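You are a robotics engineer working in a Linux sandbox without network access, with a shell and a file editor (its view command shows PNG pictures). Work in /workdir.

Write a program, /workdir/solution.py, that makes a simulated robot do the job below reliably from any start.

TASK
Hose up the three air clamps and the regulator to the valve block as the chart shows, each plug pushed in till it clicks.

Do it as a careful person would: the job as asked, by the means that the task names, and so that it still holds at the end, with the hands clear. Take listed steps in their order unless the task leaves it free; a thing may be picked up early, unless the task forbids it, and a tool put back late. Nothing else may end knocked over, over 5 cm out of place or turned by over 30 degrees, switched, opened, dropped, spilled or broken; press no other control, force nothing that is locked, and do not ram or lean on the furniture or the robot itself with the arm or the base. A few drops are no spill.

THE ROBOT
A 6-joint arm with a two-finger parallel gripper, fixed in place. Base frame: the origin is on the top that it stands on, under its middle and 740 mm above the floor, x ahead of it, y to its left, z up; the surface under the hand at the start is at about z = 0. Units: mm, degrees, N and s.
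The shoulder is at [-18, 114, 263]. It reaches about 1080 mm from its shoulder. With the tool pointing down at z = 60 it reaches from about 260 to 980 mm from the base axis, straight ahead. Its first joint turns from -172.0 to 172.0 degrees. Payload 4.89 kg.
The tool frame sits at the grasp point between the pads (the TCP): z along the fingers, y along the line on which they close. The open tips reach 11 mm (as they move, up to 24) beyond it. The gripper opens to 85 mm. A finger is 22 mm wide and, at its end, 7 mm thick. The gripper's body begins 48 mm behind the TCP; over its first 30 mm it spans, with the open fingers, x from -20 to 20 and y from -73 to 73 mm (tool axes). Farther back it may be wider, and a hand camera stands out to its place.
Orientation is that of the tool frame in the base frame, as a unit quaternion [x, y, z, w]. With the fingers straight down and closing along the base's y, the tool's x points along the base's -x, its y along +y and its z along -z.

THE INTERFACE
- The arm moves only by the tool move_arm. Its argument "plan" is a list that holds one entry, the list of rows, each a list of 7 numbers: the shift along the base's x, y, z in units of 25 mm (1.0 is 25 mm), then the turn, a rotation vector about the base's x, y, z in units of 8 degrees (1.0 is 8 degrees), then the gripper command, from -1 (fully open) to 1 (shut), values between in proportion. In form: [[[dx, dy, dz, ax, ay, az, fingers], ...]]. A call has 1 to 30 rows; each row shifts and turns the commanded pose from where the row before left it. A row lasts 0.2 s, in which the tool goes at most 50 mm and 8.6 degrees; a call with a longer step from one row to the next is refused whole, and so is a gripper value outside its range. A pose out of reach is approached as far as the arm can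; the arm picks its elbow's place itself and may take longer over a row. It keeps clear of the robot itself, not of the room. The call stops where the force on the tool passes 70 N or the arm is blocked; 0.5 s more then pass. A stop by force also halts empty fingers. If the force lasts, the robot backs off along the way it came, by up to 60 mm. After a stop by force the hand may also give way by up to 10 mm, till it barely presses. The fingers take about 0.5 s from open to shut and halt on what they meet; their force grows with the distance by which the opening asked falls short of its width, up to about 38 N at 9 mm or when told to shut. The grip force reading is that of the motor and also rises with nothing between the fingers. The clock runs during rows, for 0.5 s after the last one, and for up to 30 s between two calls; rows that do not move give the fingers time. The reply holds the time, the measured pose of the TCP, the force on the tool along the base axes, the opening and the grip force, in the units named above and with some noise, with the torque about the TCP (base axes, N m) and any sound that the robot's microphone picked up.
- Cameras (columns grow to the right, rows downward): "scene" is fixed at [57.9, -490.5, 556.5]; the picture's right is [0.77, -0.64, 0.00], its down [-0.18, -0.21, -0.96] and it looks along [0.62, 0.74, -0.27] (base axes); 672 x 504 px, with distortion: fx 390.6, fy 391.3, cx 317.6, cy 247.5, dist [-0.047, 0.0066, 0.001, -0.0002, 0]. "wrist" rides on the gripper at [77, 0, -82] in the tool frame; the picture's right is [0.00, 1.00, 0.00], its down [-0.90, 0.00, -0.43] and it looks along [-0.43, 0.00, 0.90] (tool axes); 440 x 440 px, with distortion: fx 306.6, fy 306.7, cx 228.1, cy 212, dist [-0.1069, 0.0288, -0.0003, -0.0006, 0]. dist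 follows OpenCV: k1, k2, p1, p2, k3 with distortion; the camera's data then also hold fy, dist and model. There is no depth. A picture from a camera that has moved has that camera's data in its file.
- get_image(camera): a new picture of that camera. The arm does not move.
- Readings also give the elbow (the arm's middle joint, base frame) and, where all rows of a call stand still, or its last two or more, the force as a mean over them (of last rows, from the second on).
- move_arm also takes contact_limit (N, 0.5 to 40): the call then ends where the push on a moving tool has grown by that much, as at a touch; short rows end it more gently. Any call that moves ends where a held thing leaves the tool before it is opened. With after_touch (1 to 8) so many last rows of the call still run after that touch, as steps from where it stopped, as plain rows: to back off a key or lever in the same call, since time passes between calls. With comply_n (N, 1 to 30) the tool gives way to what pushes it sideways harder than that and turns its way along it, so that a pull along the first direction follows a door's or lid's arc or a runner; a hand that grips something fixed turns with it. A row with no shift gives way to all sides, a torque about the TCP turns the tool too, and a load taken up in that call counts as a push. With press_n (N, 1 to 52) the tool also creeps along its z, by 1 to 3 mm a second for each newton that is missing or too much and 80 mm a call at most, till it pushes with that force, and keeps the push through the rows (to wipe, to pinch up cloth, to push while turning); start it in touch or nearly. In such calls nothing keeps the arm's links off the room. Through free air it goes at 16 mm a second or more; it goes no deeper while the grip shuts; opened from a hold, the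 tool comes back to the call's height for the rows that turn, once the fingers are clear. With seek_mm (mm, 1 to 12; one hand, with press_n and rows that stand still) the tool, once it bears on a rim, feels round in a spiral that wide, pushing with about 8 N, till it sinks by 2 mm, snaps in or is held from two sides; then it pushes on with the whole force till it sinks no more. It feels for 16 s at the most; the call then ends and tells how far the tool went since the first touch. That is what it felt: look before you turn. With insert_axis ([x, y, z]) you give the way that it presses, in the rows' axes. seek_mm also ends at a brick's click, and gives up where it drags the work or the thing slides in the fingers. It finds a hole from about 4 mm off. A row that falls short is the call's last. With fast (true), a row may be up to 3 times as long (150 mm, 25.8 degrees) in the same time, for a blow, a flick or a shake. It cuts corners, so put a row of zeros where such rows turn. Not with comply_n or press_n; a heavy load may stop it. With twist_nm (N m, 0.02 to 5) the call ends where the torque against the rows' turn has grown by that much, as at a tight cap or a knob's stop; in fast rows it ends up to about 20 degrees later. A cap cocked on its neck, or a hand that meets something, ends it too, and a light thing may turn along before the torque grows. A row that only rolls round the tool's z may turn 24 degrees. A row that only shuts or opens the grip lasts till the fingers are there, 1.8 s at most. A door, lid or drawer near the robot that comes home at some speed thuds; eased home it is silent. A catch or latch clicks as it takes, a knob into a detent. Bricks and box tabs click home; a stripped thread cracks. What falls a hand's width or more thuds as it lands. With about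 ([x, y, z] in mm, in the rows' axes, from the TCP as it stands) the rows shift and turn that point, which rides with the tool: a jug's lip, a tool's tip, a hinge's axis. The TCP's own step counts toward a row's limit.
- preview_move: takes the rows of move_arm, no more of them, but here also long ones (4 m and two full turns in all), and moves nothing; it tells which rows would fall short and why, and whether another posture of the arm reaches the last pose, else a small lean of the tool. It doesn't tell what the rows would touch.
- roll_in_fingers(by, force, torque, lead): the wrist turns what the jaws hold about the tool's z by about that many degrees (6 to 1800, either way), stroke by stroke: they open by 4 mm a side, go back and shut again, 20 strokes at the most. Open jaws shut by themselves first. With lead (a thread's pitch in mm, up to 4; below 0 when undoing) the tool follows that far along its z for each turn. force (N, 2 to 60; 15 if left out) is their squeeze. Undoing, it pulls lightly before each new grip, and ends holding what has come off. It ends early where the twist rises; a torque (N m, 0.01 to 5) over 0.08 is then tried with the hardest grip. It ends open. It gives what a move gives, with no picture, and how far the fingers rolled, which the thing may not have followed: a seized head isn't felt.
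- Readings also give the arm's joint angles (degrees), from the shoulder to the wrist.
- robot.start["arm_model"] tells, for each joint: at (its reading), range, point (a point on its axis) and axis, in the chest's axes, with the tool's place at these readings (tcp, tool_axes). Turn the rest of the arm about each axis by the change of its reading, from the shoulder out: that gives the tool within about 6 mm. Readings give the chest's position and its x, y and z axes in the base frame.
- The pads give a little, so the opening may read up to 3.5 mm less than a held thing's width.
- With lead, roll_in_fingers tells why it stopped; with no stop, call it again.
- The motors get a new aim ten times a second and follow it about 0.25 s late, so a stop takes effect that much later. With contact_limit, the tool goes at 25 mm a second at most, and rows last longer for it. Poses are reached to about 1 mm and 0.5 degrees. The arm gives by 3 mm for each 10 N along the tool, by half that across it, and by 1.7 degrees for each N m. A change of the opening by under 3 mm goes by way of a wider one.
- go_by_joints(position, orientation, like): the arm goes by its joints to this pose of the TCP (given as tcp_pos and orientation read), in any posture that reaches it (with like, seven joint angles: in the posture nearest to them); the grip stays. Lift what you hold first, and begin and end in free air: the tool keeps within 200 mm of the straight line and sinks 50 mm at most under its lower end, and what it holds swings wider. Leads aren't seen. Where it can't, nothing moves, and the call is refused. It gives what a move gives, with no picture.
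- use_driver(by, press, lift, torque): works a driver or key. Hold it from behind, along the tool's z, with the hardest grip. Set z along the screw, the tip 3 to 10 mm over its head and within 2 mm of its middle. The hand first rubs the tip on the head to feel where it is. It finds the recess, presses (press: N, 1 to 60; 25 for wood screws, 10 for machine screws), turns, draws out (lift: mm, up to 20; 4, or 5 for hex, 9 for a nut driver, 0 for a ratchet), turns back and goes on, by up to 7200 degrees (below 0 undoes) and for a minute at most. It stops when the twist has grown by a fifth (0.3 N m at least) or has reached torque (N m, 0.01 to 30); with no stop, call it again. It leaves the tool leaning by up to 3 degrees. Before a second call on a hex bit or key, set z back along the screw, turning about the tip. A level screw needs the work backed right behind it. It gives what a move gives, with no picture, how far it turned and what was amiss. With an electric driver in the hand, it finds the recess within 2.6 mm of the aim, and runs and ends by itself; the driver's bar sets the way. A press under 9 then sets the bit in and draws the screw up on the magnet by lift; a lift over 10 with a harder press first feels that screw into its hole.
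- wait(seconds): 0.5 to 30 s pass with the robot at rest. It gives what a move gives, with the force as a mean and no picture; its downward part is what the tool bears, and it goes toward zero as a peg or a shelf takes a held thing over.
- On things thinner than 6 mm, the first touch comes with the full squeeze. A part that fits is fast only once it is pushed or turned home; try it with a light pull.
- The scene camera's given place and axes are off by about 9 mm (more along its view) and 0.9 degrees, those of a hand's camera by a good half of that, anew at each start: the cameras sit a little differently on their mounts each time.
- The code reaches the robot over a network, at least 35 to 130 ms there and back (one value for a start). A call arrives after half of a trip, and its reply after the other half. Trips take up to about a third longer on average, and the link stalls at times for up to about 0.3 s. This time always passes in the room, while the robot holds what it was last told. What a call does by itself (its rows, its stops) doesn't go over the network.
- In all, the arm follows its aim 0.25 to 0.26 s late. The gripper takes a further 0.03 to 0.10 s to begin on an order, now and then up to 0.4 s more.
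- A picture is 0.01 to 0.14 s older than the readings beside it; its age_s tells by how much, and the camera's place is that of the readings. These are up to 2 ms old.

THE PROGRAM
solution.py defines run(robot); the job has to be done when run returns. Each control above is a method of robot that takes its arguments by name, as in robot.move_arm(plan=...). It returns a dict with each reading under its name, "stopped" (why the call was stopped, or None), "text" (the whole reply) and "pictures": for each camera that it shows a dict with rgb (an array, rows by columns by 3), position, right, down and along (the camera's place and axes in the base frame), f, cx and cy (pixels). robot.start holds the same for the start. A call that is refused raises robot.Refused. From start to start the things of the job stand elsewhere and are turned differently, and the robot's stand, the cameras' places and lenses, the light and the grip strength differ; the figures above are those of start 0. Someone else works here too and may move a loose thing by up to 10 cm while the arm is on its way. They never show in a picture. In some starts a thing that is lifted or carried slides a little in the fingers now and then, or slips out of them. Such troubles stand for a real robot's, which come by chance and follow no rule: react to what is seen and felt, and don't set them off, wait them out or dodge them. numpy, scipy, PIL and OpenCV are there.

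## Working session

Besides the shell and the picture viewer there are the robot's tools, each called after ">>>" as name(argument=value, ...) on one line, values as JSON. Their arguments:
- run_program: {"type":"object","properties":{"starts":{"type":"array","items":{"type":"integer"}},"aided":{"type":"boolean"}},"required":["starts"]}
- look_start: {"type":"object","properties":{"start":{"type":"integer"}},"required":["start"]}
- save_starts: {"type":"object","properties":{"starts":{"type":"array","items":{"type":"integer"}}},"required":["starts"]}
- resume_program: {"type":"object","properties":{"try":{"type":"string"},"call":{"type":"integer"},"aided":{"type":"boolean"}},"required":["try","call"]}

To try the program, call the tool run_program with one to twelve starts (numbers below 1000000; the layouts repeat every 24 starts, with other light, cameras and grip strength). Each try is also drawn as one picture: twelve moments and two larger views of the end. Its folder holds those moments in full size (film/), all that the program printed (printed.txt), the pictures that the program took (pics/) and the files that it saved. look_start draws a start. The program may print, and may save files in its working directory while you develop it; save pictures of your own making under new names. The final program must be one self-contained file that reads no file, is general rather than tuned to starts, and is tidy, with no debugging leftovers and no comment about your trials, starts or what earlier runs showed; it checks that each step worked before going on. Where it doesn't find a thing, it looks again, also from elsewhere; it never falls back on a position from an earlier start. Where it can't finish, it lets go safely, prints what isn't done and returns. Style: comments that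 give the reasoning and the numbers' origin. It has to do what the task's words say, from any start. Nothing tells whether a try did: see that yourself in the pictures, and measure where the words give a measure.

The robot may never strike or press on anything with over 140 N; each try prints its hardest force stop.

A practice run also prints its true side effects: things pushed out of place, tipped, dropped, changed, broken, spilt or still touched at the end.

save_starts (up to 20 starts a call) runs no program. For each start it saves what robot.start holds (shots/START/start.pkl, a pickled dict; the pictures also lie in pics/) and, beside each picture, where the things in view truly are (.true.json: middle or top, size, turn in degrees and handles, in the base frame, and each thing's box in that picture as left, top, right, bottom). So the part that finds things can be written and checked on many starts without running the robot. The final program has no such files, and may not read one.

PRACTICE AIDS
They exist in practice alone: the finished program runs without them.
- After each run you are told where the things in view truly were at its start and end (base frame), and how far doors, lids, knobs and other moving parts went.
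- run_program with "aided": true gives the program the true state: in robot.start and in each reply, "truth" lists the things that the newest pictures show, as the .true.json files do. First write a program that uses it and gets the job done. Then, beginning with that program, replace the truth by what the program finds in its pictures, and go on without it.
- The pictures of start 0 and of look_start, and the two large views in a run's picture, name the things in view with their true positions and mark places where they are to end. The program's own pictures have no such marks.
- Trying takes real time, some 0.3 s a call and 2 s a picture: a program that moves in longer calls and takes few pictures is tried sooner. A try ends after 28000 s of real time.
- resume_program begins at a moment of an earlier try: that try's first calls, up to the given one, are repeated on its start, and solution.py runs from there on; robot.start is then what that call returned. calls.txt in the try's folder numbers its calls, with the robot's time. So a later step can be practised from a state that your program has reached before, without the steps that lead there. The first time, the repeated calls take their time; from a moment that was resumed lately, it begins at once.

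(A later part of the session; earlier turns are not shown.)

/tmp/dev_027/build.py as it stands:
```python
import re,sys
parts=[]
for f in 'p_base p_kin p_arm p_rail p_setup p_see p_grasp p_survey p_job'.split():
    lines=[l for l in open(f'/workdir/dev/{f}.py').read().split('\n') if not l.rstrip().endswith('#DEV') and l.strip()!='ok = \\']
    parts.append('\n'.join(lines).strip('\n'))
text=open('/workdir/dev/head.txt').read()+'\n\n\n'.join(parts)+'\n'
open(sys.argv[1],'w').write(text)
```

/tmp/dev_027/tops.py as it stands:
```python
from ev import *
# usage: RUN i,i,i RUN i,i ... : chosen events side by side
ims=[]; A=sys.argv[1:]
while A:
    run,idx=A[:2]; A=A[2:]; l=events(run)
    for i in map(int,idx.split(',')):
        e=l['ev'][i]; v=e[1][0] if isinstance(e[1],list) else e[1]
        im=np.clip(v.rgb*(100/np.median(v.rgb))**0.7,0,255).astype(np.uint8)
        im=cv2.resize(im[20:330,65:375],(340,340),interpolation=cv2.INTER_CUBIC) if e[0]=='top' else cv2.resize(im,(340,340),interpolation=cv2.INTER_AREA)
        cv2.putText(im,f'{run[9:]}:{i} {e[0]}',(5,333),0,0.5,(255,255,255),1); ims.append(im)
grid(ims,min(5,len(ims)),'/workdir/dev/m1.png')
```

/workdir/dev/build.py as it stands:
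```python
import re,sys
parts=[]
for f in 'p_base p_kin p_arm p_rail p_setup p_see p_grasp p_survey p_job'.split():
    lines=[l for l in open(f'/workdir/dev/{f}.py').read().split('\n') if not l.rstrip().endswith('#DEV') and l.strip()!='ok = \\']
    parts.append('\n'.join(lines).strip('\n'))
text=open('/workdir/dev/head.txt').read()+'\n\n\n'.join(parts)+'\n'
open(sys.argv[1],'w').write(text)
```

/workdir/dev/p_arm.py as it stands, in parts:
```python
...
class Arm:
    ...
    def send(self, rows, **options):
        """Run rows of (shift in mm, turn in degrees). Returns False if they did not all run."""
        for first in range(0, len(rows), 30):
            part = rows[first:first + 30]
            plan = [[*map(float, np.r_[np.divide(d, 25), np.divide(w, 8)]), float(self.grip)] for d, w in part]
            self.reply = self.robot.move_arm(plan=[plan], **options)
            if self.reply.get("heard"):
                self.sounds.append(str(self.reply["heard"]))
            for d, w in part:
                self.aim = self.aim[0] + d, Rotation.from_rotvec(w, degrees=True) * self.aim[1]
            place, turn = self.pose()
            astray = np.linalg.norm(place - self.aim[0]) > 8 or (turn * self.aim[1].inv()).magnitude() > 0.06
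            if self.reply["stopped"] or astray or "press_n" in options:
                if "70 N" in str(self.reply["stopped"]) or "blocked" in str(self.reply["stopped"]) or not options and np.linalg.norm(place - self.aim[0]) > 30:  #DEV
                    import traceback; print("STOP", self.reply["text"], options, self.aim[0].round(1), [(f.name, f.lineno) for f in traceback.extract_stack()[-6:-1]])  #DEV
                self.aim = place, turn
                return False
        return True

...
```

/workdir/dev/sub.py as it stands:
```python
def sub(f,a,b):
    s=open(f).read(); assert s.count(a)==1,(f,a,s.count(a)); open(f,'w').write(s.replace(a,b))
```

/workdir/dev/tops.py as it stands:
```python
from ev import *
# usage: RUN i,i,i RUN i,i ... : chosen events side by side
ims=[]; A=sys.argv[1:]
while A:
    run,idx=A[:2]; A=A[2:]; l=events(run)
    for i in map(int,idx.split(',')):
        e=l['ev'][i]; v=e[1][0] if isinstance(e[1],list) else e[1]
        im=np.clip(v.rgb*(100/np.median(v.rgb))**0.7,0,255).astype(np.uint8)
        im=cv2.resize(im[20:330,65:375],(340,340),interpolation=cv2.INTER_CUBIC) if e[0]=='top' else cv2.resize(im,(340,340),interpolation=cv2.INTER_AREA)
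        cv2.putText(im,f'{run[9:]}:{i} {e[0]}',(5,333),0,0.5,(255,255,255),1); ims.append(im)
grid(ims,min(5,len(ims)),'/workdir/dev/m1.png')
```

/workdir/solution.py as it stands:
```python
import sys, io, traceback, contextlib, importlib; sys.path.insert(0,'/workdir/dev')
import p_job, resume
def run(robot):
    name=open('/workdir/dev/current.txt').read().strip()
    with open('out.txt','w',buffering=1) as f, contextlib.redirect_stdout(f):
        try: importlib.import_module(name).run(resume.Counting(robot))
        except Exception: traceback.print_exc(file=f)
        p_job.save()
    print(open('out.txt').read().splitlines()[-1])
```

```bash
cd /workdir/runs; for r in 038_*; do echo == $r; grep -E "THROW|CROSS|haul|overboard|LOST" $r/out.txt | cut -c1-140 | tr '\n' ';'; echo; done; grep -B3 -A12 STOP 038_start489/out.txt | cut -c1-420 | head -40
```

```text
== 038_start481
NOTHROW;CROSS;NOTHROW;THROW (2, 7) -1.0 True;  overboard 4 72;  haul y(67,-389,139|1.00) -1.0 [tube a-98 l10 y-181 r0.0 o26 z6 e[-3. -3.] x[0. 0.] c19.5];CROSS;THROW (1, 6) -1.0 True;  overboard 1 62;  haul b(32,-455,164|1.00) -1.0 [tube a-139 l10 y-181 r0.0 o26 z5 e[ 8. -2.] x[0. 0.] c22.3];  overboard 2 66;  haul b(-53,-419,143|1.00) -1.0 [tube a-128 l10 y-180 r0.0 o26 z8 e[ 1. -6.] x[0. 0.] c21.8];  overboard 1 66;  haul b(-47,-415,141|1.00) 1.0 [tube a-127 l10 y-184 r0.0 o26 z9 e[ 3. -3.] x[0. 0.] c21.9];  overboard 2 62;  haul b(143,-462,179|1.00) -1.0 [tube a-141 l10 y-179 r0.0 o26 z10 e[ 8. -0.] x[0. 0.] c22.9];THROW (0, 3) -1.0 True;  overboard 2 73;  haul r(-80,-384,134|1.00) -1.0 [tube a-99 l35 y-360 r0.0 o26 z2 e[ 14. -14.] x[0. 0.] c14.5];  overboard 3 79;  haul r(-87,-358,127|1.00) -1.0 [tube a-58 l35 y-356 r0.0 o26 e[-3.  3.] x[0. 0.] c10.5];  overboard 2 64;  haul b(-26,-436,152|1.00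) -1.0 [tube a-129 l10 y-179 r0.0 o26 z7 e[0. 0.] c20.4];  overboard 1 67;  haul b(-73,-406,138|1.00) -1.0 [tube a-128 l10 y-365 r0.0 o26 e[0. 0.] c14.0];  overboard 2 66;  haul b(-48,-409,137|1.00) 1.0 [tube a-126 l10 y-180 r0.0 o26 z12 e[ 3. -3.] x[0. 0.] c22.3];  overboard 2 62;  haul b(161,-461,-175|1.00) -1.0 [tube a-141 l10 y181 r0.0 o26 z11 e[ 0. -4.] x[0. 0.] c22.8];
== 038_start482
NOTHROW;NOTHROW;THROW (2, 7) -1.0 True;  overboard 2 72;  haul y(69,-391,138|1.00) -1.0 [tube a-131 l10 y-365 r0.0 o26 z21 e[0. 0.] c16.9];THROW (1, 6) -1.0 True;  overboard 3 72;  haul b(28,-386,135|1.00) -1.0 [tube a-88 l10 y-176 r0.0 o26 z10 e[ 3. -3.] x[0. 0.] c19.3];THROW (0, 3) -1.0 True;  overboard 8 72;  haul r(-52,-408,171|1.00) -1.0 [tube a-88 l10 y-179 r0.0 o26 z2 e[1. 4.] x[0. 0.] c18.3];  overboard 8 77;  haul r(-90,-376,150|1.00) -1.0 [tube a-69 l10 y-181 r0.0 o26 z12 e[ 7. -4.] x[0. 0.] c18.5];  overboard 8 77;  haul r(-75,-378,151|1.00) 1.0 [tube a-69 l10 y-178 r0.0 o26 z20 e[ 7. -4.] x[0. 0.] c19.5];
== 038_start485
NOTHROW;CROSS;NOTHROW;THROW (2, 7) -1.0 True;  overboard 2 73;  haul y(67,-386,136|1.00) -1.0 [tube a-121 l10 y-364 r0.0 o26 z17 e[0. 0.] c15.7];CROSS;THROW (1, 6) -1.0 True;  overboard 3 66;  haul b(50,-441,-174|1.00) 1.0 [tube a-127 l10 y178 r0.0 o26 z1 e[0. 0.] c19.7];  overboard 3 67;  haul b(-2,-433,174|1.00) 1.0 [tube a-117 l10 y-177 r0.0 o26 e[0. 0.] c18.8];  overboard 5 69;  haul b(-3,-427,173|1.00) -1.0 [tube a-107 l10 y-179 r0.0 o26 z1 e[0. 0.] c18.4];THROW (0, 3) -1.0 True;
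== 038_start486
NOTHROW;NOTHROW;THROW (2, 7) -1.0 True;  overboard 2 72;  haul y(65,-387,136|1.00) -1.0 [tube a-88 l10 y-178 r0.0 o26 z8 e[ 3. -3.] x[0. 0.] c19.1];THROW (1, 6) -1.0 True;  overboard 3 73;  haul b(28,-384,135|1.00) -1.0 [tube a-121 l35 y-362 r0.0 o26 z17 e[ 6. -6.] x[0. 0.] c17.1];  overboard 3 80;  haul b(19,-357,130|1.00) -1.0 [tube a-58 l35 y-360 r0.0 o26 e[3. 3.] x[0. 0.] c10.1];THROW (0, 3) -1.0 True;  overboard 3 73;  haul r(-79,-382,133|1.00) -1.0 [tube a-99 l35 y-360 r0.0 o26 z3 e[ 3. -3.] x[0. 0.] c13.8];  overboard 3 80;  haul r(-85,-354,127|1.00) -1.0 [tube a-58 l35 y-357 r0.0 o26 e[0. 0.] c9.3];
== 038_start489
NOTHROW;NOTHROW;THROW (2, 7) -1.0 True;  overboard 2 72;  haul y(67,-388,137|1.00) -1.0 [tube a-89 l10 y-176 r0.0 o26 z10 e[ 3. -3.] x[0. 0.] c19.3];THROW (1, 6) -1.0 False;THROW (0, 3) -1.0 True;
== 038_start490
NOTHROW;CROSS;NOTHROW;THROW (2, 7) -1.0 True;  overboard 2 72;  haul y(70,-387,137|1.00) -1.0 [tube a-89 l10 y-176 r0.0 o26 z12 e[ 6. -5.] x[0. 0.] c19.8];CROSS;THROW (1, 6) -1.0 True;  overboard 2 65;  haul b(51,-446,-175|1.00) 1.0 [tube a-127 l10 y178 r0.0 o26 e[0. 0.] c19.6];  overboard 2 68;  haul b(-18,-431,170|1.00) 1.0 [tube a-117 l10 y-182 r0.0 o26 z1 e[0. 0.] c19.0];  overboard 3 68;  haul b(-2,-431,174|1.00) -1.0 [tube a-118 l10 y-177 r0.0 o26 z2 e[0. 0.] c19.1];  overboard 3 70;  haul b(49,-411,-155|1.00) 1.0 [tube a-98 l10 y187 r0.0 o26 z5 e[-3. -2.] x[0. 0.] c19.4];THROW (0, 3) -1.0 True;  overboard 2 72;  haul r(-82,-385,134|1.00) -1.0 [tube a-99 l35 y-361 r0.0 o26 z2 e[3. 3.] x[0. 0.] c13.7];  overboard 2 70;  haul b(69,-409,-149|1.00) 1.0 [tube a-109 l10 y186 r0.0 o26 z8 e[-3. -2.] x[0. 0.] c20.4];  overboard 3 69;  haul b(55,-417,-159|1.00) 1.0 [tube a-110 l10 y194 r0.0 o26 z9 e[-7. -5.] x[0. 0.] c20.8];  overboard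 4 69;  haul b(43,-421,-166|1.00) -1.0 [tube a-110 l10 y188 r0.0 o26 z8 e[ 2. -4.] x[0. 0.] c20.4];  overboard 4 68;  haul b(71,-425,-161|1.00) 1.0 [tube a-119 l10 y187 r0.0 o26 z11 e[-7. -4.] x[0. 0.] c21.7];  overboard 4 70;  haul b(45,-416,-162|1.00) 1.0 [tube a-109 l10 y187 r0.0 o26 z8 e[-2. -5.] x[0. 0.] c20.5];  overboard 4 70;  haul b(41,-417,-165|1.00) 1.0 [tube a-109 l10 y191 r0.0 o26 z6 e[ 2. -4.] x[0. 0.] c20.2];  overboard 4 71;  haul b(36,-415,-169|1.00) -1.0 [tube a-98 l10 y189 r0.0 o26 z3 e[0. 0.] c17.9];
  mate (b(-52,-90,50|0.92), 10, 10) 80
  pick b(-52,-90,52|0.95) [body a-6 l45 y0 r0 o30 e[-5. -6.] c1.4] h1.2 f1 w17.0  
THROW (1, 6) -1.0 False
STOP clock: 1319.6
tcp_pos: [294.5, 329.3, 172.3]
orientation: [-0.498, 0.788, -0.215, -0.291]
ft_force: [-8.7, 2.3, -18.2]
wrist_torque: [0.15, -0.61, -0.1]
opening: 45.6
grasp_force: 2.8
joint angles: [44.9, 22.3, 0.0, 105.6, 88.1, 105.9, -14.0]
elbow: [167.1, 119.1, 656.0]
joints allow a turn about the tool's z of: [190.0, -160.0]
chest position: [0.2, -0.2, 263.1]
chest axes: [[1.0, 0.0, -0.0001], [0.0, 1.0, -0.0002], [0.0001, 0.0002, 1.0]]
stops so far: 1, the hardest at 78 N
```

```bash
cd /workdir/runs; grep -A18 STOP 038_start489/out.txt | tail -5 | cut -c1-420;  grep -A32 "THROW (1, 6)" 038_start490/out.txt | grep -v -E "overboard|mate" | cut -c1-160;  grep -A22 "THROW (1, 6)" 038_start486/out.txt | grep -v -E "overboard|mate"| cut -c1-160; grep -A30 "THROW (1, 6)" 038_start481/out.txt | grep -v -E "overboard|mate"| cut -c1-160
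```

```text
  hooked [ -70. -131.  145.] [ -5.   1. -12.] stopped in row 3: the force on the tool changed by as much a
#64 c689 t1351 survey -2
  mate (b(20,-29,21|0.97), 9, 9) 80
  options [body a-5 l45 y-20 r0 o39 slant e[ -1. -24.] c15.0] [tube a-145 l35 y-6 r0.0 o26 z9 e[-15.  -4.] x[0. 0.] c18.3]
  pick b(21,-30,19|1.00) [body a-5 l45 y-20 r0 o39 slant e[ -1. -24.] c15.0] h7.6 f5 w17.7  move
THROW (1, 6) -1.0 True
#62 c720 t1339 survey -2
#63 c726 t1345 survey 58
  haul b(51,-446,-175|1.00) 1.0 [tube a-127 l10 y178 r0.0 o26 e[0. 0.] c19.6]
  pick b(51,-446,-175|1.00) [tube a-127 l10 y178 r0.0 o26 e[0. 0.] c19.6] h1.1 f0 w5.2  move
#64 c746 t1400 survey -62
#65 c752 t1405 survey -2
  haul b(-18,-431,170|1.00) 1.0 [tube a-117 l10 y-182 r0.0 o26 z1 e[0. 0.] c19.0]
  pick b(-18,-431,170|1.00) [tube a-117 l10 y-182 r0.0 o26 z1 e[0. 0.] c19.0] h1.3 f1 w5.4  move
#66 c770 t1459 survey 58
#67 c776 t1466 survey -62
  haul b(-2,-431,174|1.00) -1.0 [tube a-118 l10 y-177 r0.0 o26 z2 e[0. 0.] c19.1]
  pick b(-2,-431,174|1.00) [tube a-118 l10 y-177 r0.0 o26 z2 e[0. 0.] c19.1] h3.7 f0 w5.5  move
#68 c794 t1518 survey -2
#69 c800 t1524 survey 58
  haul b(49,-411,-155|1.00) 1.0 [tube a-98 l10 y187 r0.0 o26 z5 e[-3. -2.] x[0. 0.] c19.4]
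  pick b(49,-411,-155|1.00) [tube a-98 l10 y187 r0.0 o26 z5 e[-3. -2.] x[0. 0.] c19.4] h6.8 f1 w5.0  move
#70 c819 t1574 survey -62
#71 c825 t1580 survey -187
  hose [r(-220,-128,-8|0.98), r(-173,-135,-9|0.97)] 1
THROW (1, 6) -1.0 True
#58 c615 t1124 survey -2
#59 c621 t1130 survey 58
  haul b(28,-384,135|1.00) -1.0 [tube a-121 l35 y-362 r0.0 o26 z17 e[ 6. -6.] x[0. 0.] c17.1]
  pick b(28,-384,135|1.00) [tube a-121 l35 y-362 r0.0 o26 z17 e[ 6. -6.] x[0. 0.] c17.1] h16.1 f1 w0.1 MISS move
#61 c638 t1163 survey -62
#62 c644 t1170 survey -2
  haul b(19,-357,130|1.00) -1.0 [tube a-58 l35 y-360 r0.0 o26 e[3. 3.] x[0. 0.] c10.1]
  pick b(19,-357,130|1.00) [tube a-58 l35 y-360 r0.0 o26 e[3. 3.] x[0. 0.] c10.1] h1.1 f1 w4.9  move
#63 c665 t1224 survey 58
  pick b(-30,-222,94|1.00) [body a-6 l45 y0 r0 o30 e[0. 0.] c0.0] h0.8 f1 w16.8  
  GREEN CLOSE r0 seen [1.5 0.0] 0 s0.98 f27.5 | [-1.1  8.4 -0.8] False on [-1.1 17.1 -0.5] True
#66 c700 t1294 survey -187
  hose [r(-284,-68,5|0.97), r(-237,-63,6|0.98)] 1
STOP clock: 1298.2
tcp_pos: [208.6, -200.5, 105.0]
THROW (1, 6) -1.0 True
#63 c705 t1285 survey -2
#64 c711 t1292 survey 58
  haul b(32,-455,164|1.00) -1.0 [tube a-139 l10 y-181 r0.0 o26 z5 e[ 8. -2.] x[0. 0.] c22.3]
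  pick b(32,-455,164|1.00) [tube a-139 l10 y-181 r0.0 o26 z5 e[ 8. -2.] x[0. 0.] c22.3] h6.1 f0 w4.9  move
#65 c731 t1345 survey -62
#66 c737 t1351 survey -2
  haul b(-53,-419,143|1.00) -1.0 [tube a-128 l10 y-180 r0.0 o26 z8 e[ 1. -6.] x[0. 0.] c21.8]
  pick b(-53,-419,143|1.00) [tube a-128 l10 y-180 r0.0 o26 z8 e[ 1. -6.] x[0. 0.] c21.8] h9.7 f1 w5.2  move
#67 c756 t1405 survey 58
#68 c762 t1412 survey -62
  haul b(-47,-415,141|1.00) 1.0 [tube a-127 l10 y-184 r0.0 o26 z9 e[ 3. -3.] x[0. 0.] c21.9]
  pick b(-47,-415,141|1.00) [tube a-127 l10 y-184 r0.0 o26 z9 e[ 3. -3.] x[0. 0.] c21.9] h11.4 f1 w5.3  move
#69 c783 t1472 survey -2
#70 c789 t1478 survey 58
  haul b(143,-462,179|1.00) -1.0 [tube a-141 l10 y-179 r0.0 o26 z10 e[ 8. -0.] x[0. 0.] c22.9]
  pick b(143,-462,179|1.00) [tube a-141 l10 y-179 r0.0 o26 z10 e[ 8. -0.] x[0. 0.] c22.9] h8.3 f1 w4.9  move
#71 c809 t1534 survey -62
```

```bash
cd /workdir/dev; grep -h -A16 "STOP" ../runs/038_start48[69]/out.txt | grep -E "stopped|\('" | cut -c1-400; python3 tops.py 038_start490 63,65,67,69; cp m1.png m2.png;  python3 tops.py 038_start481 64,66,68,70; python3 -c "
import cv2,numpy as np
a,b=cv2.imread('m2.png'),cv2.imread('m1.png'); m=np.vstack([a,b]); cv2.imwrite('m1.png',cv2.resize(m,None,fx=1600/m.shape[1],fy=1600/m.shape[1],interpolation=cv2.INTER_AREA))"
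```

```text
chest axes: [[1.0, 0.0, 0.0], [0.0, 1.0, 0.0], [0.0, 0.0, 1.0]] {} [ 168.9 -200.7  101.6] [('<genexpr>', 703), ('bring', 584), ('find_grasp', 194), ('inspect', 173), ('go', 88)]
stopped in row 13: the force on the tool passed its limit at 78 N (the readings are from after the stop); the commanded pose is now the measured one {} [315.5 332.2 242.1] [('connect_all', 766), ('connect_outer', 740), ('second_end', 29), ('shift', 91), ('go', 88)]
  hooked [ -70. -131.  145.] [ -5.   1. -12.] stopped in row 3: the force on the tool changed by as much a
```

View /workdir/dev/m1.png

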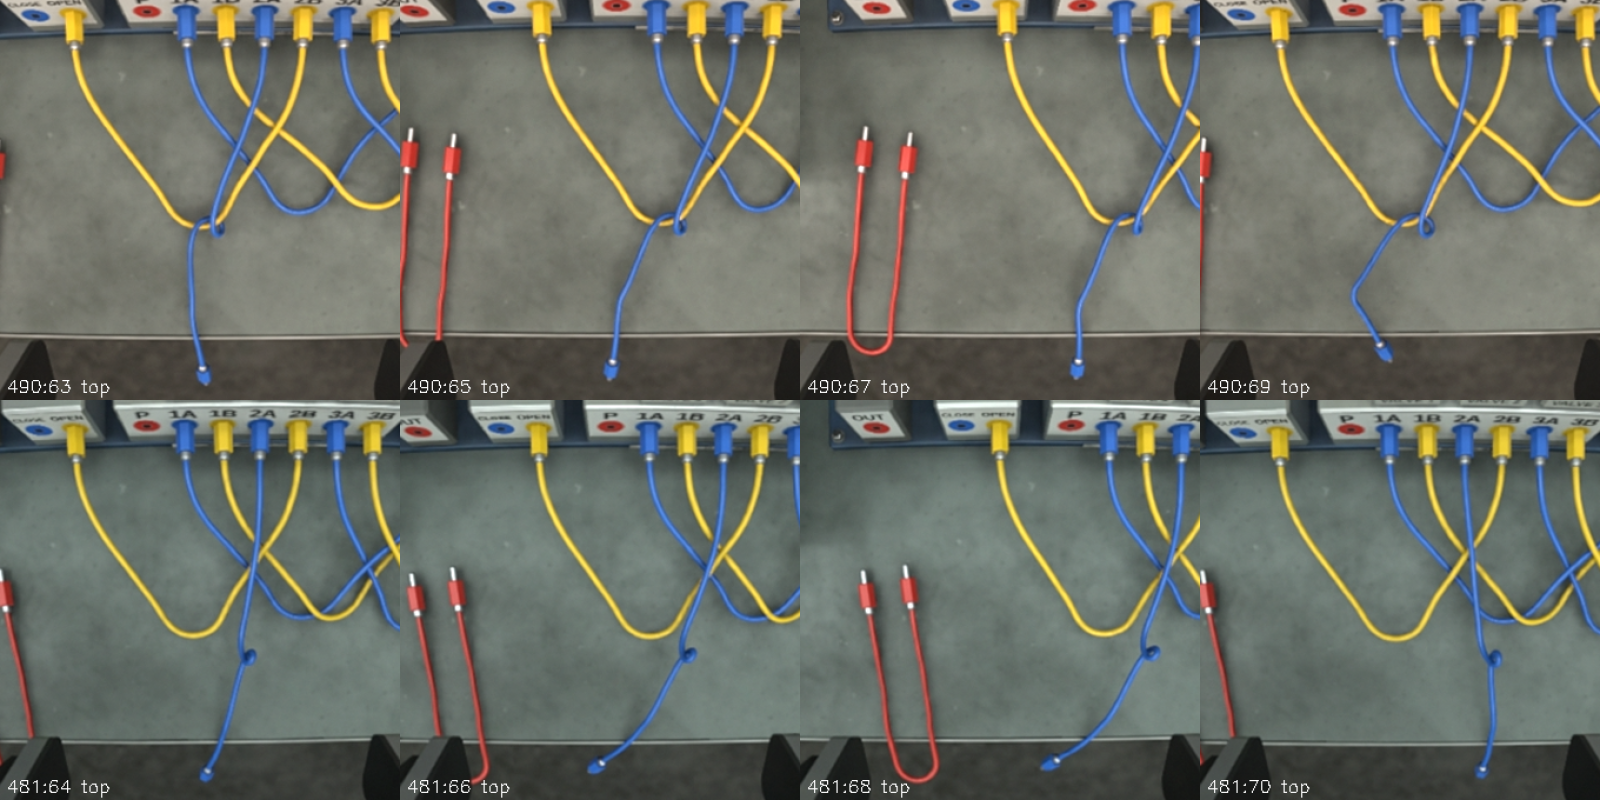

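```bash
cd /workdir/dev; echo p_job > current.txt; python3 - <<'E'
from sub import sub
sub('p_arm.py',''' or not options and np.linalg.norm(place - self.aim[0]) > 30:  #DEV''',''':  #DEV''')
sub('p_arm.py','''print("STOP", self.reply["text"], options''','''print("STOP", self.reply["text"].replace("\\n", " "), options''')
E
python3 build.py bak/solution_039.py; for f in p_*.py; do cp $f bak/${f%.py}_039.py; done
```

```text
(no output)
```

>>> run_program(starts=[484,487,488,491,492,494,496,497,499,500,501,503])

```text
start 484: the program ran to its end; ended at 1306 s after 716 calls; force stops 0; side effects: none; picture: runs/039_start484/film.png
truly, at the start (base frame, mm): red air hose middle [524.0, 272.0, 6.0]; red hose plug middle [419.0, 179.0, 8.0], turned 120.0 degrees; red hose plug middle [389.0, 309.0, 8.0], turned 87.0 degrees; blue air hose middle [411.0, 306.0, 4.0]; blue hose plug middle [280.0, 292.0, 8.0], turned 86.0 degrees; blue hose plug middle [289.0, 341.0, 8.0], turned 88.0 degrees; yellow air hose middle [387.0, 435.0, 4.0]; yellow hose plug middle [258.0, 442.0, 8.0], turned 76.0 degrees; yellow hose plug middle [270.0, 487.0, 8.0], turned 76.0 degrees; blue air hose middle [408.0, 642.0, 6.0]; blue hose plug middle [313.0, 555.0, 8.0], turned 123.0 degrees; blue hose plug middle [293.0, 586.0, 8.0], turned 125.0 degrees; yellow air hose middle [420.0, 689.0, 6.0]; yellow hose plug middle [293.0, 668.0, 8.0], turned 90.0 degrees; yellow hose plug middle [294.0, 708.0, 8.0], turned 92.0 degrees; blue air hose middle [393.0, 803.0, 4.0]
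truly, at the end (base frame, mm): red air hose middle [338.0, 349.0, 39.0]; red hose plug middle [219.0, 255.0, 50.0], turned 90.0 degrees; red hose plug middle [219.0, 442.0, 50.0], turned 90.0 degrees; blue air hose middle [335.0, 445.0, 36.0]; blue hose plug middle [219.0, 337.0, 50.0], turned 91.0 degrees; blue hose plug middle [219.0, 550.0, 50.0], turned 89.0 degrees; yellow air hose middle [335.0, 480.0, 35.0]; yellow hose plug middle [219.0, 373.0, 50.0], turned 92.0 degrees; yellow hose plug middle [219.0, 585.0, 50.0], turned 89.0 degrees; blue air hose middle [326.0, 600.0, 30.0]; blue hose plug middle [220.0, 478.0, 50.0], turned 90.0 degrees; blue hose plug middle [219.0, 726.0, 50.0], turned 89.0 degrees; yellow air hose middle [329.0, 637.0, 33.0]; yellow hose plug middle [219.0, 514.0, 50.0], turned 91.0 degrees; yellow hose plug middle [219.0, 762.0, 50.0], turned 88.0 degrees; blue air hose middle [336.0, 724.0, 37.0]
RESULT 14 1306.0 []

start 487: the program ran to its end; ended at 1107 s after 621 calls; force stops 0; side effects: none; picture: runs/039_start487/film.png
truly, at the start (base frame, mm): red air hose middle [490.0, 213.0, 4.0]; red hose plug middle [362.0, 200.0, 8.0], turned 85.0 degrees; red hose plug middle [366.0, 247.0, 8.0], turned 85.0 degrees; blue air hose middle [392.0, 314.0, 4.0]; blue hose plug middle [263.0, 306.0, 8.0], turned 83.0 degrees; blue hose plug middle [269.0, 353.0, 8.0], turned 83.0 degrees; yellow air hose middle [417.0, 427.0, 4.0]; yellow hose plug middle [288.0, 421.0, 8.0], turned 82.0 degrees; yellow hose plug middle [295.0, 468.0, 8.0], turned 82.0 degrees; blue air hose middle [414.0, 487.0, 7.0]; blue hose plug middle [291.0, 495.0, 9.0], turned -87.0 degrees; blue hose plug middle [298.0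, 536.0, 8.0], turned -118.0 degrees; yellow air hose middle [408.0, 594.0, 4.0]; yellow hose plug middle [284.0, 624.0, 8.0], turned 66.0 degrees; yellow hose plug middle [296.0, 660.0, 8.0], turned 68.0 degrees; blue air hose middle [440.0, 759.0, 7.0]
truly, at the end (base frame, mm): red air hose middle [338.0, 349.0, 38.0]; red hose plug middle [219.0, 255.0, 50.0], turned 90.0 degrees; red hose plug middle [219.0, 442.0, 50.0], turned 90.0 degrees; blue air hose middle [334.0, 445.0, 36.0]; blue hose plug middle [219.0, 337.0, 50.0], turned 91.0 degrees; blue hose plug middle [219.0, 550.0, 50.0], turned 90.0 degrees; yellow air hose middle [331.0, 484.0, 32.0]; yellow hose plug middle [219.0, 373.0, 50.0], turned 91.0 degrees; yellow hose plug middle [219.0, 586.0, 50.0], turned 89.0 degrees; blue air hose middle [328.0, 602.0, 33.0]; blue hose plug middle [219.0, 726.0, 50.0], turned -91.0 degrees; blue hose plug middle [219.0, 478.0, 50.0], turned -89.0 degrees; yellow air hose middle [327.0, 638.0, 28.0]; yellow hose plug middle [219.0, 514.0, 50.0], turned 91.0 degrees; yellow hose plug middle [219.0, 762.0, 50.0], turned 89.0 degrees; blue air hose middle [334.0, 734.0, 34.0]
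RESULT 14 1107.0 []

start 488: the program ran to its end; ended at 1908 s after 1022 calls; force stops 1, the hardest at 70 N; side effects: none; picture: runs/039_start488/film.png
truly, at the start (base frame, mm): red air hose middle [460.0, 192.0, 4.0]; red hose plug middle [337.0, 153.0, 8.0], turned 97.0 degrees; red hose plug middle [331.0, 199.0, 8.0], turned 98.0 degrees; blue air hose middle [395.0, 349.0, 5.0]; blue hose plug middle [302.0, 260.0, 8.0], turned 123.0 degrees; blue hose plug middle [275.0, 300.0, 8.0], turned 122.0 degrees; yellow air hose middle [433.0, 344.0, 13.0]; yellow hose plug middle [308.0, 357.0, 8.0], turned -92.0 degrees; yellow hose plug middle [317.0, 391.0, 8.0], turned -114.0 degrees; blue air hose middle [394.0, 444.0, 6.0]; blue hose plug middle [271.0, 483.0, 8.0], turned 63.0 degrees; blue hose plug middle [291.0, 521.0, 8.0], turned 64.0 degrees; yellow air hose middle [462.0, 553.0, 4.0]; yellow hose plug middle [334.0, 565.0, 8.0], turned 74.0 degrees; yellow hose plug middle [347.0, 610.0, 8.0], turned 74.0 degrees; blue air hose middle [395.0, 689.0, 4.0]
truly, at the end (base frame, mm): red air hose middle [339.0, 299.0, 40.0]; red hose plug middle [219.0, 205.0, 50.0], turned 91.0 degrees; red hose plug middle [219.0, 392.0, 50.0], turned 89.0 degrees; blue air hose middle [325.0, 426.0, 38.0]; blue hose plug middle [219.0, 288.0, 50.0], turned 92.0 degrees; blue hose plug middle [219.0, 500.0, 50.0], turned 90.0 degrees; yellow air hose middle [286.0, 428.0, 76.0]; yellow hose plug middle [219.0, 535.0, 50.0], turned -91.0 degrees; yellow hose plug middle [219.0, 323.0, 50.0], turned -88.0 degrees; blue air hose middle [320.0, 548.0, 34.0]; blue hose plug middle [219.0, 428.0, 50.0], turned 91.0 degrees; yellow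 air hose middle [328.0, 591.0, 34.0]; yellow hose plug middle [219.0, 464.0, 50.0], turned 91.0 degrees; blue air hose middle [336.0, 673.0, 36.0]; blue hose plug middle [219.0, 572.0, 50.0], turned 91.0 degrees; yellow air hose middle [336.0, 709.0, 38.0]
RESULT 13 1908.0 []

start 491: the program ran to its end; ended at 1350 s after 756 calls; force stops 0; side effects: none; picture: runs/039_start491/film.png
truly, at the start (base frame, mm): red air hose middle [281.0, -301.0, 9.0]; red hose plug middle [169.0, -236.0, 8.0], turned 50.0 degrees; red hose plug middle [192.0, -211.0, 8.0], turned 54.0 degrees; blue air hose middle [307.0, -291.0, 6.0]; blue hose plug middle [264.0, -175.0, 9.0], turned -153.0 degrees; blue hose plug middle [292.0, -165.0, 8.0], turned -178.0 degrees; yellow air hose middle [442.0, -292.0, 4.0]; yellow hose plug middle [411.0, -167.0, 8.0], turned 4.0 degrees; yellow hose plug middle [458.0, -164.0, 8.0], turned 3.0 degrees; blue air hose middle [529.0, -277.0, 4.0]; blue hose plug middle [546.0, -148.0, 8.0], turned -18.0 degrees; blue hose plug middle [590.0, -164.0, 8.0], turned -18.0 degrees; yellow air hose middle [646.0, -268.0, 4.0]; yellow hose plug middle [645.0, -139.0, 8.0], turned -10.0 degrees; yellow hose plug middle [692.0, -147.0, 8.0], turned -10.0 degrees; blue air hose middle [826.0, -269.0, 14.0]
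truly, at the end (base frame, mm): red air hose middle [344.0, -188.0, 41.0]; red hose plug middle [255.0, -69.0, 50.0], turned 0.0 degrees; red hose plug middle [442.0, -69.0, 50.0], turned 0.0 degrees; blue air hose middle [444.0, -184.0, 39.0]; blue hose plug middle [550.0, -69.0, 50.0], turned 179.0 degrees; blue hose plug middle [337.0, -69.0, 50.0], turned -179.0 degrees; yellow air hose middle [480.0, -184.0, 32.0]; yellow hose plug middle [373.0, -69.0, 50.0], turned 1.0 degrees; yellow hose plug middle [586.0, -69.0, 50.0], turned -1.0 degrees; blue air hose middle [602.0, -178.0, 32.0]; blue hose plug middle [478.0, -69.0, 50.0], turned 1.0 degrees; blue hose plug middle [727.0, -69.0, 50.0], turned -1.0 degrees; yellow air hose middle [638.0, -178.0, 33.0]; yellow hose plug middle [514.0, -69.0, 50.0], turned 1.0 degrees; yellow hose plug middle [763.0, -69.0, 50.0], turned -1.0 degrees; blue air hose middle [732.0, -187.0, 35.0]
RESULT 14 1349.5 []

start 492: the program ran to its end; ended at 1973 s after 1121 calls; force stops 0; side effects: none; picture: runs/039_start492/film.png
truly, at the start (base frame, mm): red air hose middle [370.0, 103.0, 4.0]; red hose plug middle [243.0, 131.0, 8.0], turned 67.0 degrees; red hose plug middle [262.0, 174.0, 8.0], turned 67.0 degrees; blue air hose middle [382.0, 285.0, 6.0]; blue hose plug middle [264.0, 241.0, 9.0], turned -64.0 degrees; blue hose plug middle [259.0, 280.0, 8.0], turned -94.0 degrees; yellow air hose middle [366.0, 350.0, 6.0]; yellow hose plug middle [239.0, 342.0, 8.0], turned 83.0 degrees; yellow hose plug middle [240.0, 384.0, 8.0], turned 84.0 degrees; blue air hose middle [337.0, 444.0, 4.0]; blue hose plug middle [216.0, 489.0, 8.0], turned 59.0 degrees; blue hose plug middle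 [241.0, 529.0, 8.0], turned 59.0 degrees; yellow air hose middle [360.0, 690.0, 13.0]; yellow hose plug middle [277.0, 596.0, 9.0], turned -35.0 degrees; yellow hose plug middle [253.0, 624.0, 9.0], turned -62.0 degrees; blue air hose middle [351.0, 629.0, 8.0]
truly, at the end (base frame, mm): red air hose middle [289.0, 300.0, 42.0]; red hose plug middle [169.0, 205.0, 50.0], turned 91.0 degrees; red hose plug middle [169.0, 392.0, 50.0], turned 90.0 degrees; blue air hose middle [285.0, 393.0, 41.0]; blue hose plug middle [169.0, 500.0, 50.0], turned -91.0 degrees; blue hose plug middle [169.0, 287.0, 50.0], turned -89.0 degrees; yellow air hose middle [285.0, 429.0, 37.0]; yellow hose plug middle [169.0, 323.0, 50.0], turned 91.0 degrees; yellow hose plug middle [169.0, 536.0, 50.0], turned 89.0 degrees; blue air hose middle [278.0, 548.0, 34.0]; blue hose plug middle [169.0, 428.0, 50.0], turned 91.0 degrees; blue hose plug middle [170.0, 676.0, 50.0], turned 89.0 degrees; yellow air hose middle [263.0, 591.0, 33.0]; yellow hose plug middle [170.0, 713.0, 50.0], turned -92.0 degrees; yellow hose plug middle [169.0, 464.0, 50.0], turned -89.0 degrees; blue air hose middle [266.0, 664.0, 42.0]
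RESULT 14 1972.6 ['thud']

start 494: the program ran to its end; ended at 3104 s after 1738 calls; force stops 0; side effects: none; picture: runs/039_start494/film.png
truly, at the start (base frame, mm): red air hose middle [449.0, 163.0, 4.0]; red hose plug middle [325.0, 199.0, 8.0], turned 64.0 degrees; red hose plug middle [341.0, 232.0, 8.0], turned 68.0 degrees; blue air hose middle [389.0, 286.0, 4.0]; blue hose plug middle [268.0, 322.0, 8.0], turned 62.0 degrees; blue hose plug middle [284.0, 364.0, 8.0], turned 62.0 degrees; yellow air hose middle [468.0, 482.0, 4.0]; yellow hose plug middle [345.0, 443.0, 8.0], turned 97.0 degrees; yellow hose plug middle [339.0, 490.0, 8.0], turned 97.0 degrees; blue air hose middle [410.0, 598.0, 4.0]; blue hose plug middle [291.0, 549.0, 8.0], turned 102.0 degrees; blue hose plug middle [281.0, 595.0, 8.0], turned 102.0 degrees; yellow air hose middle [407.0, 692.0, 11.0]; yellow hose plug middle [289.0, 649.0, 9.0], turned -64.0 degrees; blue air hose middle [407.0, 720.0, 5.0]; blue hose plug middle [280.0, 742.0, 8.0], turned 71.0 degrees
truly, at the end (base frame, mm): red air hose middle [338.0, 350.0, 45.0]; red hose plug middle [218.0, 255.0, 50.0], turned 91.0 degrees; red hose plug middle [218.0, 442.0, 50.0], turned 90.0 degrees; blue air hose middle [333.0, 453.0, 43.0]; blue hose plug middle [218.0, 338.0, 50.0], turned 92.0 degrees; blue hose plug middle [218.0, 550.0, 50.0], turned 90.0 degrees; yellow air hose middle [333.0, 468.0, 42.0]; yellow hose plug middle [218.0, 373.0, 50.0], turned 90.0 degrees; yellow hose plug middle [218.0, 586.0, 50.0], turned 89.0 degrees; blue air hose middle [324.0, 608.0, 38.0]; blue hose plug middle [218.0, 479.0, 50.0], turned 91.0 degrees; yellow air hose middle [319.0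, 641.0, 40.0]; yellow hose plug middle [218.0, 515.0, 50.0], turned -88.0 degrees; blue air hose middle [330.0, 677.0, 36.0]; blue hose plug middle [218.0, 623.0, 50.0], turned 92.0 degrees; yellow air hose middle [336.0, 760.0, 46.0]
RESULT 13 3104.2 []

start 496: the program ran to its end; ended at 1363 s after 776 calls; force stops 0; side effects: none; picture: runs/039_start496/film.png
truly, at the start (base frame, mm): red air hose middle [383.0, 216.0, 4.0]; red hose plug middle [268.0, 156.0, 8.0], turned 107.0 degrees; red hose plug middle [254.0, 201.0, 8.0], turned 107.0 degrees; blue air hose middle [445.0, 374.0, 4.0]; blue hose plug middle [320.0, 341.0, 8.0], turned 94.0 degrees; blue hose plug middle [317.0, 384.0, 8.0], turned 97.0 degrees; yellow air hose middle [378.0, 404.0, 7.0]; yellow hose plug middle [257.0, 374.0, 10.0], turned -68.0 degrees; yellow hose plug middle [254.0, 406.0, 8.0], turned -96.0 degrees; blue air hose middle [360.0, 466.0, 6.0]; blue hose plug middle [237.0, 495.0, 8.0], turned 66.0 degrees; blue hose plug middle [245.0, 524.0, 8.0], turned 72.0 degrees; yellow air hose middle [383.0, 666.0, 8.0]; yellow hose plug middle [317.0, 561.0, 9.0], turned -27.0 degrees; yellow hose plug middle [280.0, 592.0, 8.0], turned -56.0 degrees; blue air hose middle [350.0, 682.0, 12.0]
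truly, at the end (base frame, mm): red air hose middle [289.0, 300.0, 44.0]; red hose plug middle [170.0, 205.0, 50.0], turned 91.0 degrees; red hose plug middle [169.0, 392.0, 50.0], turned 90.0 degrees; blue air hose middle [286.0, 395.0, 43.0]; blue hose plug middle [169.0, 287.0, 50.0], turned 91.0 degrees; blue hose plug middle [169.0, 500.0, 50.0], turned 89.0 degrees; yellow air hose middle [285.0, 429.0, 39.0]; yellow hose plug middle [169.0, 536.0, 50.0], turned -91.0 degrees; yellow hose plug middle [169.0, 323.0, 50.0], turned -89.0 degrees; blue air hose middle [277.0, 551.0, 32.0]; blue hose plug middle [169.0, 428.0, 50.0], turned 91.0 degrees; blue hose plug middle [170.0, 677.0, 50.0], turned 89.0 degrees; yellow air hose middle [277.0, 583.0, 33.0]; yellow hose plug middle [169.0, 713.0, 50.0], turned -91.0 degrees; yellow hose plug middle [169.0, 464.0, 50.0], turned -89.0 degrees; blue air hose middle [285.0, 673.0, 34.0]
RESULT 14 1362.5 ['thud']

start 497: the program ran to its end; ended at 1474 s after 834 calls; force stops 0; side effects: none; picture: runs/039_start497/film.png
truly, at the start (base frame, mm): red air hose middle [215.0, -255.0, 4.0]; red hose plug middle [186.0, -129.0, 8.0], turned 2.0 degrees; red hose plug middle [233.0, -128.0, 8.0], turned 2.0 degrees; blue air hose middle [366.0, -330.0, 4.0]; blue hose plug middle [325.0, -208.0, 8.0], turned 8.0 degrees; blue hose plug middle [372.0, -202.0, 8.0], turned 8.0 degrees; yellow air hose middle [449.0, -282.0, 4.0]; yellow hose plug middle [441.0, -153.0, 8.0], turned -7.0 degrees; yellow hose plug middle [487.0, -158.0, 8.0], turned -7.0 degrees; blue air hose middle [576.0, -244.0, 4.0]; blue hose plug middle [554.0, -117.0, 8.0], turned 0.0 degrees; blue hose plug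 middle [601.0, -117.0, 8.0], turned 0.0 degrees; yellow air hose middle [752.0, -259.0, 19.0]; yellow hose plug middle [667.0, -166.0, 9.0], turned -122.0 degrees; yellow hose plug middle [690.0, -151.0, 8.0], turned -150.0 degrees; blue air hose middle [814.0, -297.0, 19.0]
truly, at the end (base frame, mm): red air hose middle [348.0, -188.0, 41.0]; red hose plug middle [255.0, -69.0, 50.0], turned 0.0 degrees; red hose plug middle [442.0, -69.0, 50.0], turned 0.0 degrees; blue air hose middle [445.0, -185.0, 38.0]; blue hose plug middle [337.0, -69.0, 50.0], turned 1.0 degrees; blue hose plug middle [550.0, -69.0, 50.0], turned 0.0 degrees; yellow air hose middle [480.0, -184.0, 35.0]; yellow hose plug middle [373.0, -69.0, 50.0], turned 1.0 degrees; yellow hose plug middle [586.0, -69.0, 50.0], turned 0.0 degrees; blue air hose middle [602.0, -178.0, 31.0]; blue hose plug middle [478.0, -69.0, 50.0], turned 1.0 degrees; blue hose plug middle [727.0, -69.0, 50.0], turned -1.0 degrees; yellow air hose middle [636.0, -164.0, 35.0]; yellow hose plug middle [762.0, -69.0, 50.0], turned 178.0 degrees; yellow hose plug middle [515.0, -69.0, 50.0], turned -179.0 degrees; blue air hose middle [728.0, -184.0, 34.0]
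RESULT 14 1474.4 []

start 499: the program ran to its end; ended at 1084 s after 616 calls; force stops 0; side effects: none; picture: runs/039_start499/film.png
truly, at the start (base frame, mm): red air hose middle [204.0, -292.0, 4.0]; red hose plug middle [226.0, -165.0, 8.0], turned -20.0 degrees; red hose plug middle [270.0, -181.0, 8.0], turned -20.0 degrees; blue air hose middle [420.0, -354.0, 4.0]; blue hose plug middle [329.0, -263.0, 8.0], turned 35.0 degrees; blue hose plug middle [368.0, -236.0, 8.0], turned 35.0 degrees; yellow air hose middle [344.0, -278.0, 14.0]; yellow hose plug middle [382.0, -160.0, 8.0], turned -22.0 degrees; yellow hose plug middle [426.0, -177.0, 8.0], turned -22.0 degrees; blue air hose middle [554.0, -308.0, 4.0]; blue hose plug middle [498.0, -191.0, 8.0], turned 15.0 degrees; blue hose plug middle [544.0, -179.0, 8.0], turned 15.0 degrees; yellow air hose middle [689.0, -332.0, 4.0]; yellow hose plug middle [656.0, -207.0, 8.0], turned 4.0 degrees; yellow hose plug middle [703.0, -204.0, 8.0], turned 4.0 degrees; blue air hose middle [760.0, -332.0, 4.0]
truly, at the end (base frame, mm): red air hose middle [349.0, -238.0, 38.0]; red hose plug middle [255.0, -119.0, 50.0], turned 0.0 degrees; red hose plug middle [442.0, -119.0, 50.0], turned 0.0 degrees; blue air hose middle [443.0, -235.0, 36.0]; blue hose plug middle [337.0, -119.0, 50.0], turned 0.0 degrees; blue hose plug middle [550.0, -119.0, 50.0], turned -1.0 degrees; yellow air hose middle [474.0, -234.0, 31.0]; yellow hose plug middle [373.0, -119.0, 50.0], turned 1.0 degrees; yellow hose plug middle [586.0, -119.0, 50.0], turned 0.0 degrees; blue air hose middle [602.0, -229.0, 34.0]; blue hose plug middle [478.0, -119.0, 50.0], turned 1.0 degrees; blue hose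 plug middle [726.0, -119.0, 50.0], turned -1.0 degrees; yellow air hose middle [638.0, -228.0, 32.0]; yellow hose plug middle [514.0, -119.0, 50.0], turned 1.0 degrees; yellow hose plug middle [763.0, -119.0, 50.0], turned -1.0 degrees; blue air hose middle [724.0, -236.0, 37.0]
RESULT 14 1084.0 []

start 500: the program ran to its end; ended at 1716 s after 929 calls; force stops 0; side effects: none; picture: runs/039_start500/film.png
truly, at the start (base frame, mm): red air hose middle [201.0, -324.0, 4.0]; red hose plug middle [209.0, -195.0, 8.0], turned -14.0 degrees; red hose plug middle [254.0, -207.0, 8.0], turned -14.0 degrees; blue air hose middle [277.0, -308.0, 4.0]; blue hose plug middle [303.0, -182.0, 8.0], turned -22.0 degrees; blue hose plug middle [347.0, -200.0, 8.0], turned -22.0 degrees; yellow air hose middle [490.0, -364.0, 4.0]; yellow hose plug middle [432.0, -249.0, 8.0], turned 16.0 degrees; yellow hose plug middle [477.0, -236.0, 8.0], turned 16.0 degrees; blue air hose middle [606.0, -323.0, 7.0]; blue hose plug middle [537.0, -213.0, 8.0], turned 23.0 degrees; blue hose plug middle [579.0, -199.0, 8.0], turned 23.0 degrees; yellow air hose middle [673.0, -344.0, 6.0]; yellow hose plug middle [656.0, -220.0, 8.0], turned -4.0 degrees; yellow hose plug middle [691.0, -215.0, 8.0], turned 1.0 degrees; blue air hose middle [742.0, -302.0, 4.0]
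truly, at the end (base frame, mm): red air hose middle [349.0, -238.0, 37.0]; red hose plug middle [255.0, -119.0, 50.0], turned 1.0 degrees; red hose plug middle [442.0, -119.0, 50.0], turned 0.0 degrees; blue air hose middle [445.0, -234.0, 37.0]; blue hose plug middle [337.0, -119.0, 50.0], turned 1.0 degrees; blue hose plug middle [550.0, -119.0, 50.0], turned -1.0 degrees; yellow air hose middle [482.0, -233.0, 33.0]; yellow hose plug middle [373.0, -119.0, 50.0], turned 1.0 degrees; yellow hose plug middle [586.0, -119.0, 50.0], turned -1.0 degrees; blue air hose middle [602.0, -228.0, 31.0]; blue hose plug middle [478.0, -119.0, 50.0], turned 1.0 degrees; yellow air hose middle [635.0, -227.0, 30.0]; yellow hose plug middle [514.0, -120.0, 49.0], turned 0.0 degrees; blue air hose middle [721.0, -234.0, 29.0]; blue hose plug middle [622.0, -119.0, 50.0], turned 1.0 degrees; yellow air hose middle [759.0, -236.0, 37.0]
RESULT 14 1715.4 []

start 501: the program ran to its end; ended at 1098 s after 624 calls; force stops 0; side effects: none; picture: runs/039_start501/film.png
truly, at the start (base frame, mm): red air hose middle [208.0, -286.0, 4.0]; red hose plug middle [214.0, -157.0, 8.0], turned -13.0 degrees; red hose plug middle [260.0, -168.0, 8.0], turned -13.0 degrees; blue air hose middle [413.0, -392.0, 9.0]; blue hose plug middle [327.0, -301.0, 10.0], turned -129.0 degrees; blue hose plug middle [359.0, -279.0, 8.0], turned -160.0 degrees; yellow air hose middle [417.0, -394.0, 9.0]; yellow hose plug middle [440.0, -269.0, 8.0], turned -21.0 degrees; yellow hose plug middle [484.0, -282.0, 8.0], turned -22.0 degrees; blue air hose middle [524.0, -300.0, 4.0]; blue hose plug middle [504.0, -170.0, 8.0], turned -10.0 degrees; blue hose plug middle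 [550.0, -178.0, 8.0], turned -10.0 degrees; yellow air hose middle [647.0, -341.0, 4.0]; yellow hose plug middle [657.0, -213.0, 8.0], turned -15.0 degrees; yellow hose plug middle [702.0, -225.0, 8.0], turned -15.0 degrees; blue air hose middle [771.0, -347.0, 4.0]
truly, at the end (base frame, mm): red air hose middle [349.0, -238.0, 41.0]; red hose plug middle [255.0, -119.0, 50.0], turned 0.0 degrees; red hose plug middle [442.0, -119.0, 50.0], turned 0.0 degrees; blue air hose middle [443.0, -235.0, 39.0]; blue hose plug middle [550.0, -119.0, 50.0], turned 179.0 degrees; blue hose plug middle [337.0, -119.0, 50.0], turned -179.0 degrees; yellow air hose middle [480.0, -233.0, 31.0]; yellow hose plug middle [373.0, -119.0, 50.0], turned 1.0 degrees; yellow hose plug middle [586.0, -119.0, 50.0], turned 0.0 degrees; blue air hose middle [607.0, -228.0, 33.0]; blue hose plug middle [478.0, -119.0, 50.0], turned 1.0 degrees; yellow air hose middle [639.0, -228.0, 32.0]; yellow hose plug middle [514.0, -119.0, 50.0], turned 1.0 degrees; blue air hose middle [724.0, -236.0, 37.0]; blue hose plug middle [622.0, -119.0, 50.0], turned 1.0 degrees; yellow air hose middle [760.0, -236.0, 39.0]
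RESULT 14 1098.4 []

start 503: the program ran to its end; ended at 1791 s after 999 calls; force stops 0; side effects: none; picture: runs/039_start503/film.png
truly, at the start (base frame, mm): red air hose middle [391.0, 253.0, 6.0]; red hose plug middle [294.0, 170.0, 8.0], turned 123.0 degrees; red hose plug middle [282.0, 188.0, 8.0], turned 128.0 degrees; blue air hose middle [339.0, 240.0, 10.0]; blue hose plug middle [219.0, 272.0, 9.0], turned -98.0 degrees; blue hose plug middle [226.0, 297.0, 8.0], turned -122.0 degrees; yellow air hose middle [304.0, 391.0, 4.0]; yellow hose plug middle [176.0, 374.0, 8.0], turned 87.0 degrees; yellow hose plug middle [178.0, 421.0, 8.0], turned 87.0 degrees; blue air hose middle [304.0, 525.0, 17.0]; blue hose plug middle [190.0, 467.0, 9.0], turned 98.0 degrees; blue hose plug middle [175.0, 521.0, 8.0], turned 100.0 degrees; yellow air hose middle [298.0, 631.0, 7.0]; yellow hose plug middle [187.0, 570.0, 8.0], turned 112.0 degrees; yellow hose plug middle [171.0, 614.0, 8.0], turned 112.0 degrees; blue air hose middle [383.0, 587.0, 6.0]
truly, at the end (base frame, mm): red air hose middle [238.0, 312.0, 44.0]; red hose plug middle [119.0, 205.0, 50.0], turned 91.0 degrees; red hose plug middle [119.0, 392.0, 50.0], turned 90.0 degrees; blue air hose middle [213.0, 401.0, 44.0]; blue hose plug middle [119.0, 500.0, 50.0], turned -90.0 degrees; blue hose plug middle [119.0, 288.0, 50.0], turned -88.0 degrees; yellow air hose middle [235.0, 429.0, 37.0]; yellow hose plug middle [119.0, 323.0, 50.0], turned 91.0 degrees; yellow hose plug middle [119.0, 536.0, 50.0], turned 89.0 degrees; blue air hose middle [220.0, 550.0, 39.0]; blue hose plug middle [119.0, 428.0, 50.0], turned 93.0 degrees; blue hose plug middle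 [120.0, 677.0, 50.0], turned 94.0 degrees; yellow air hose middle [230.0, 589.0, 34.0]; yellow hose plug middle [120.0, 464.0, 50.0], turned 91.0 degrees; yellow hose plug middle [119.0, 713.0, 50.0], turned 90.0 degrees; blue air hose middle [234.0, 674.0, 34.0]
RESULT 14 1790.7 []
```

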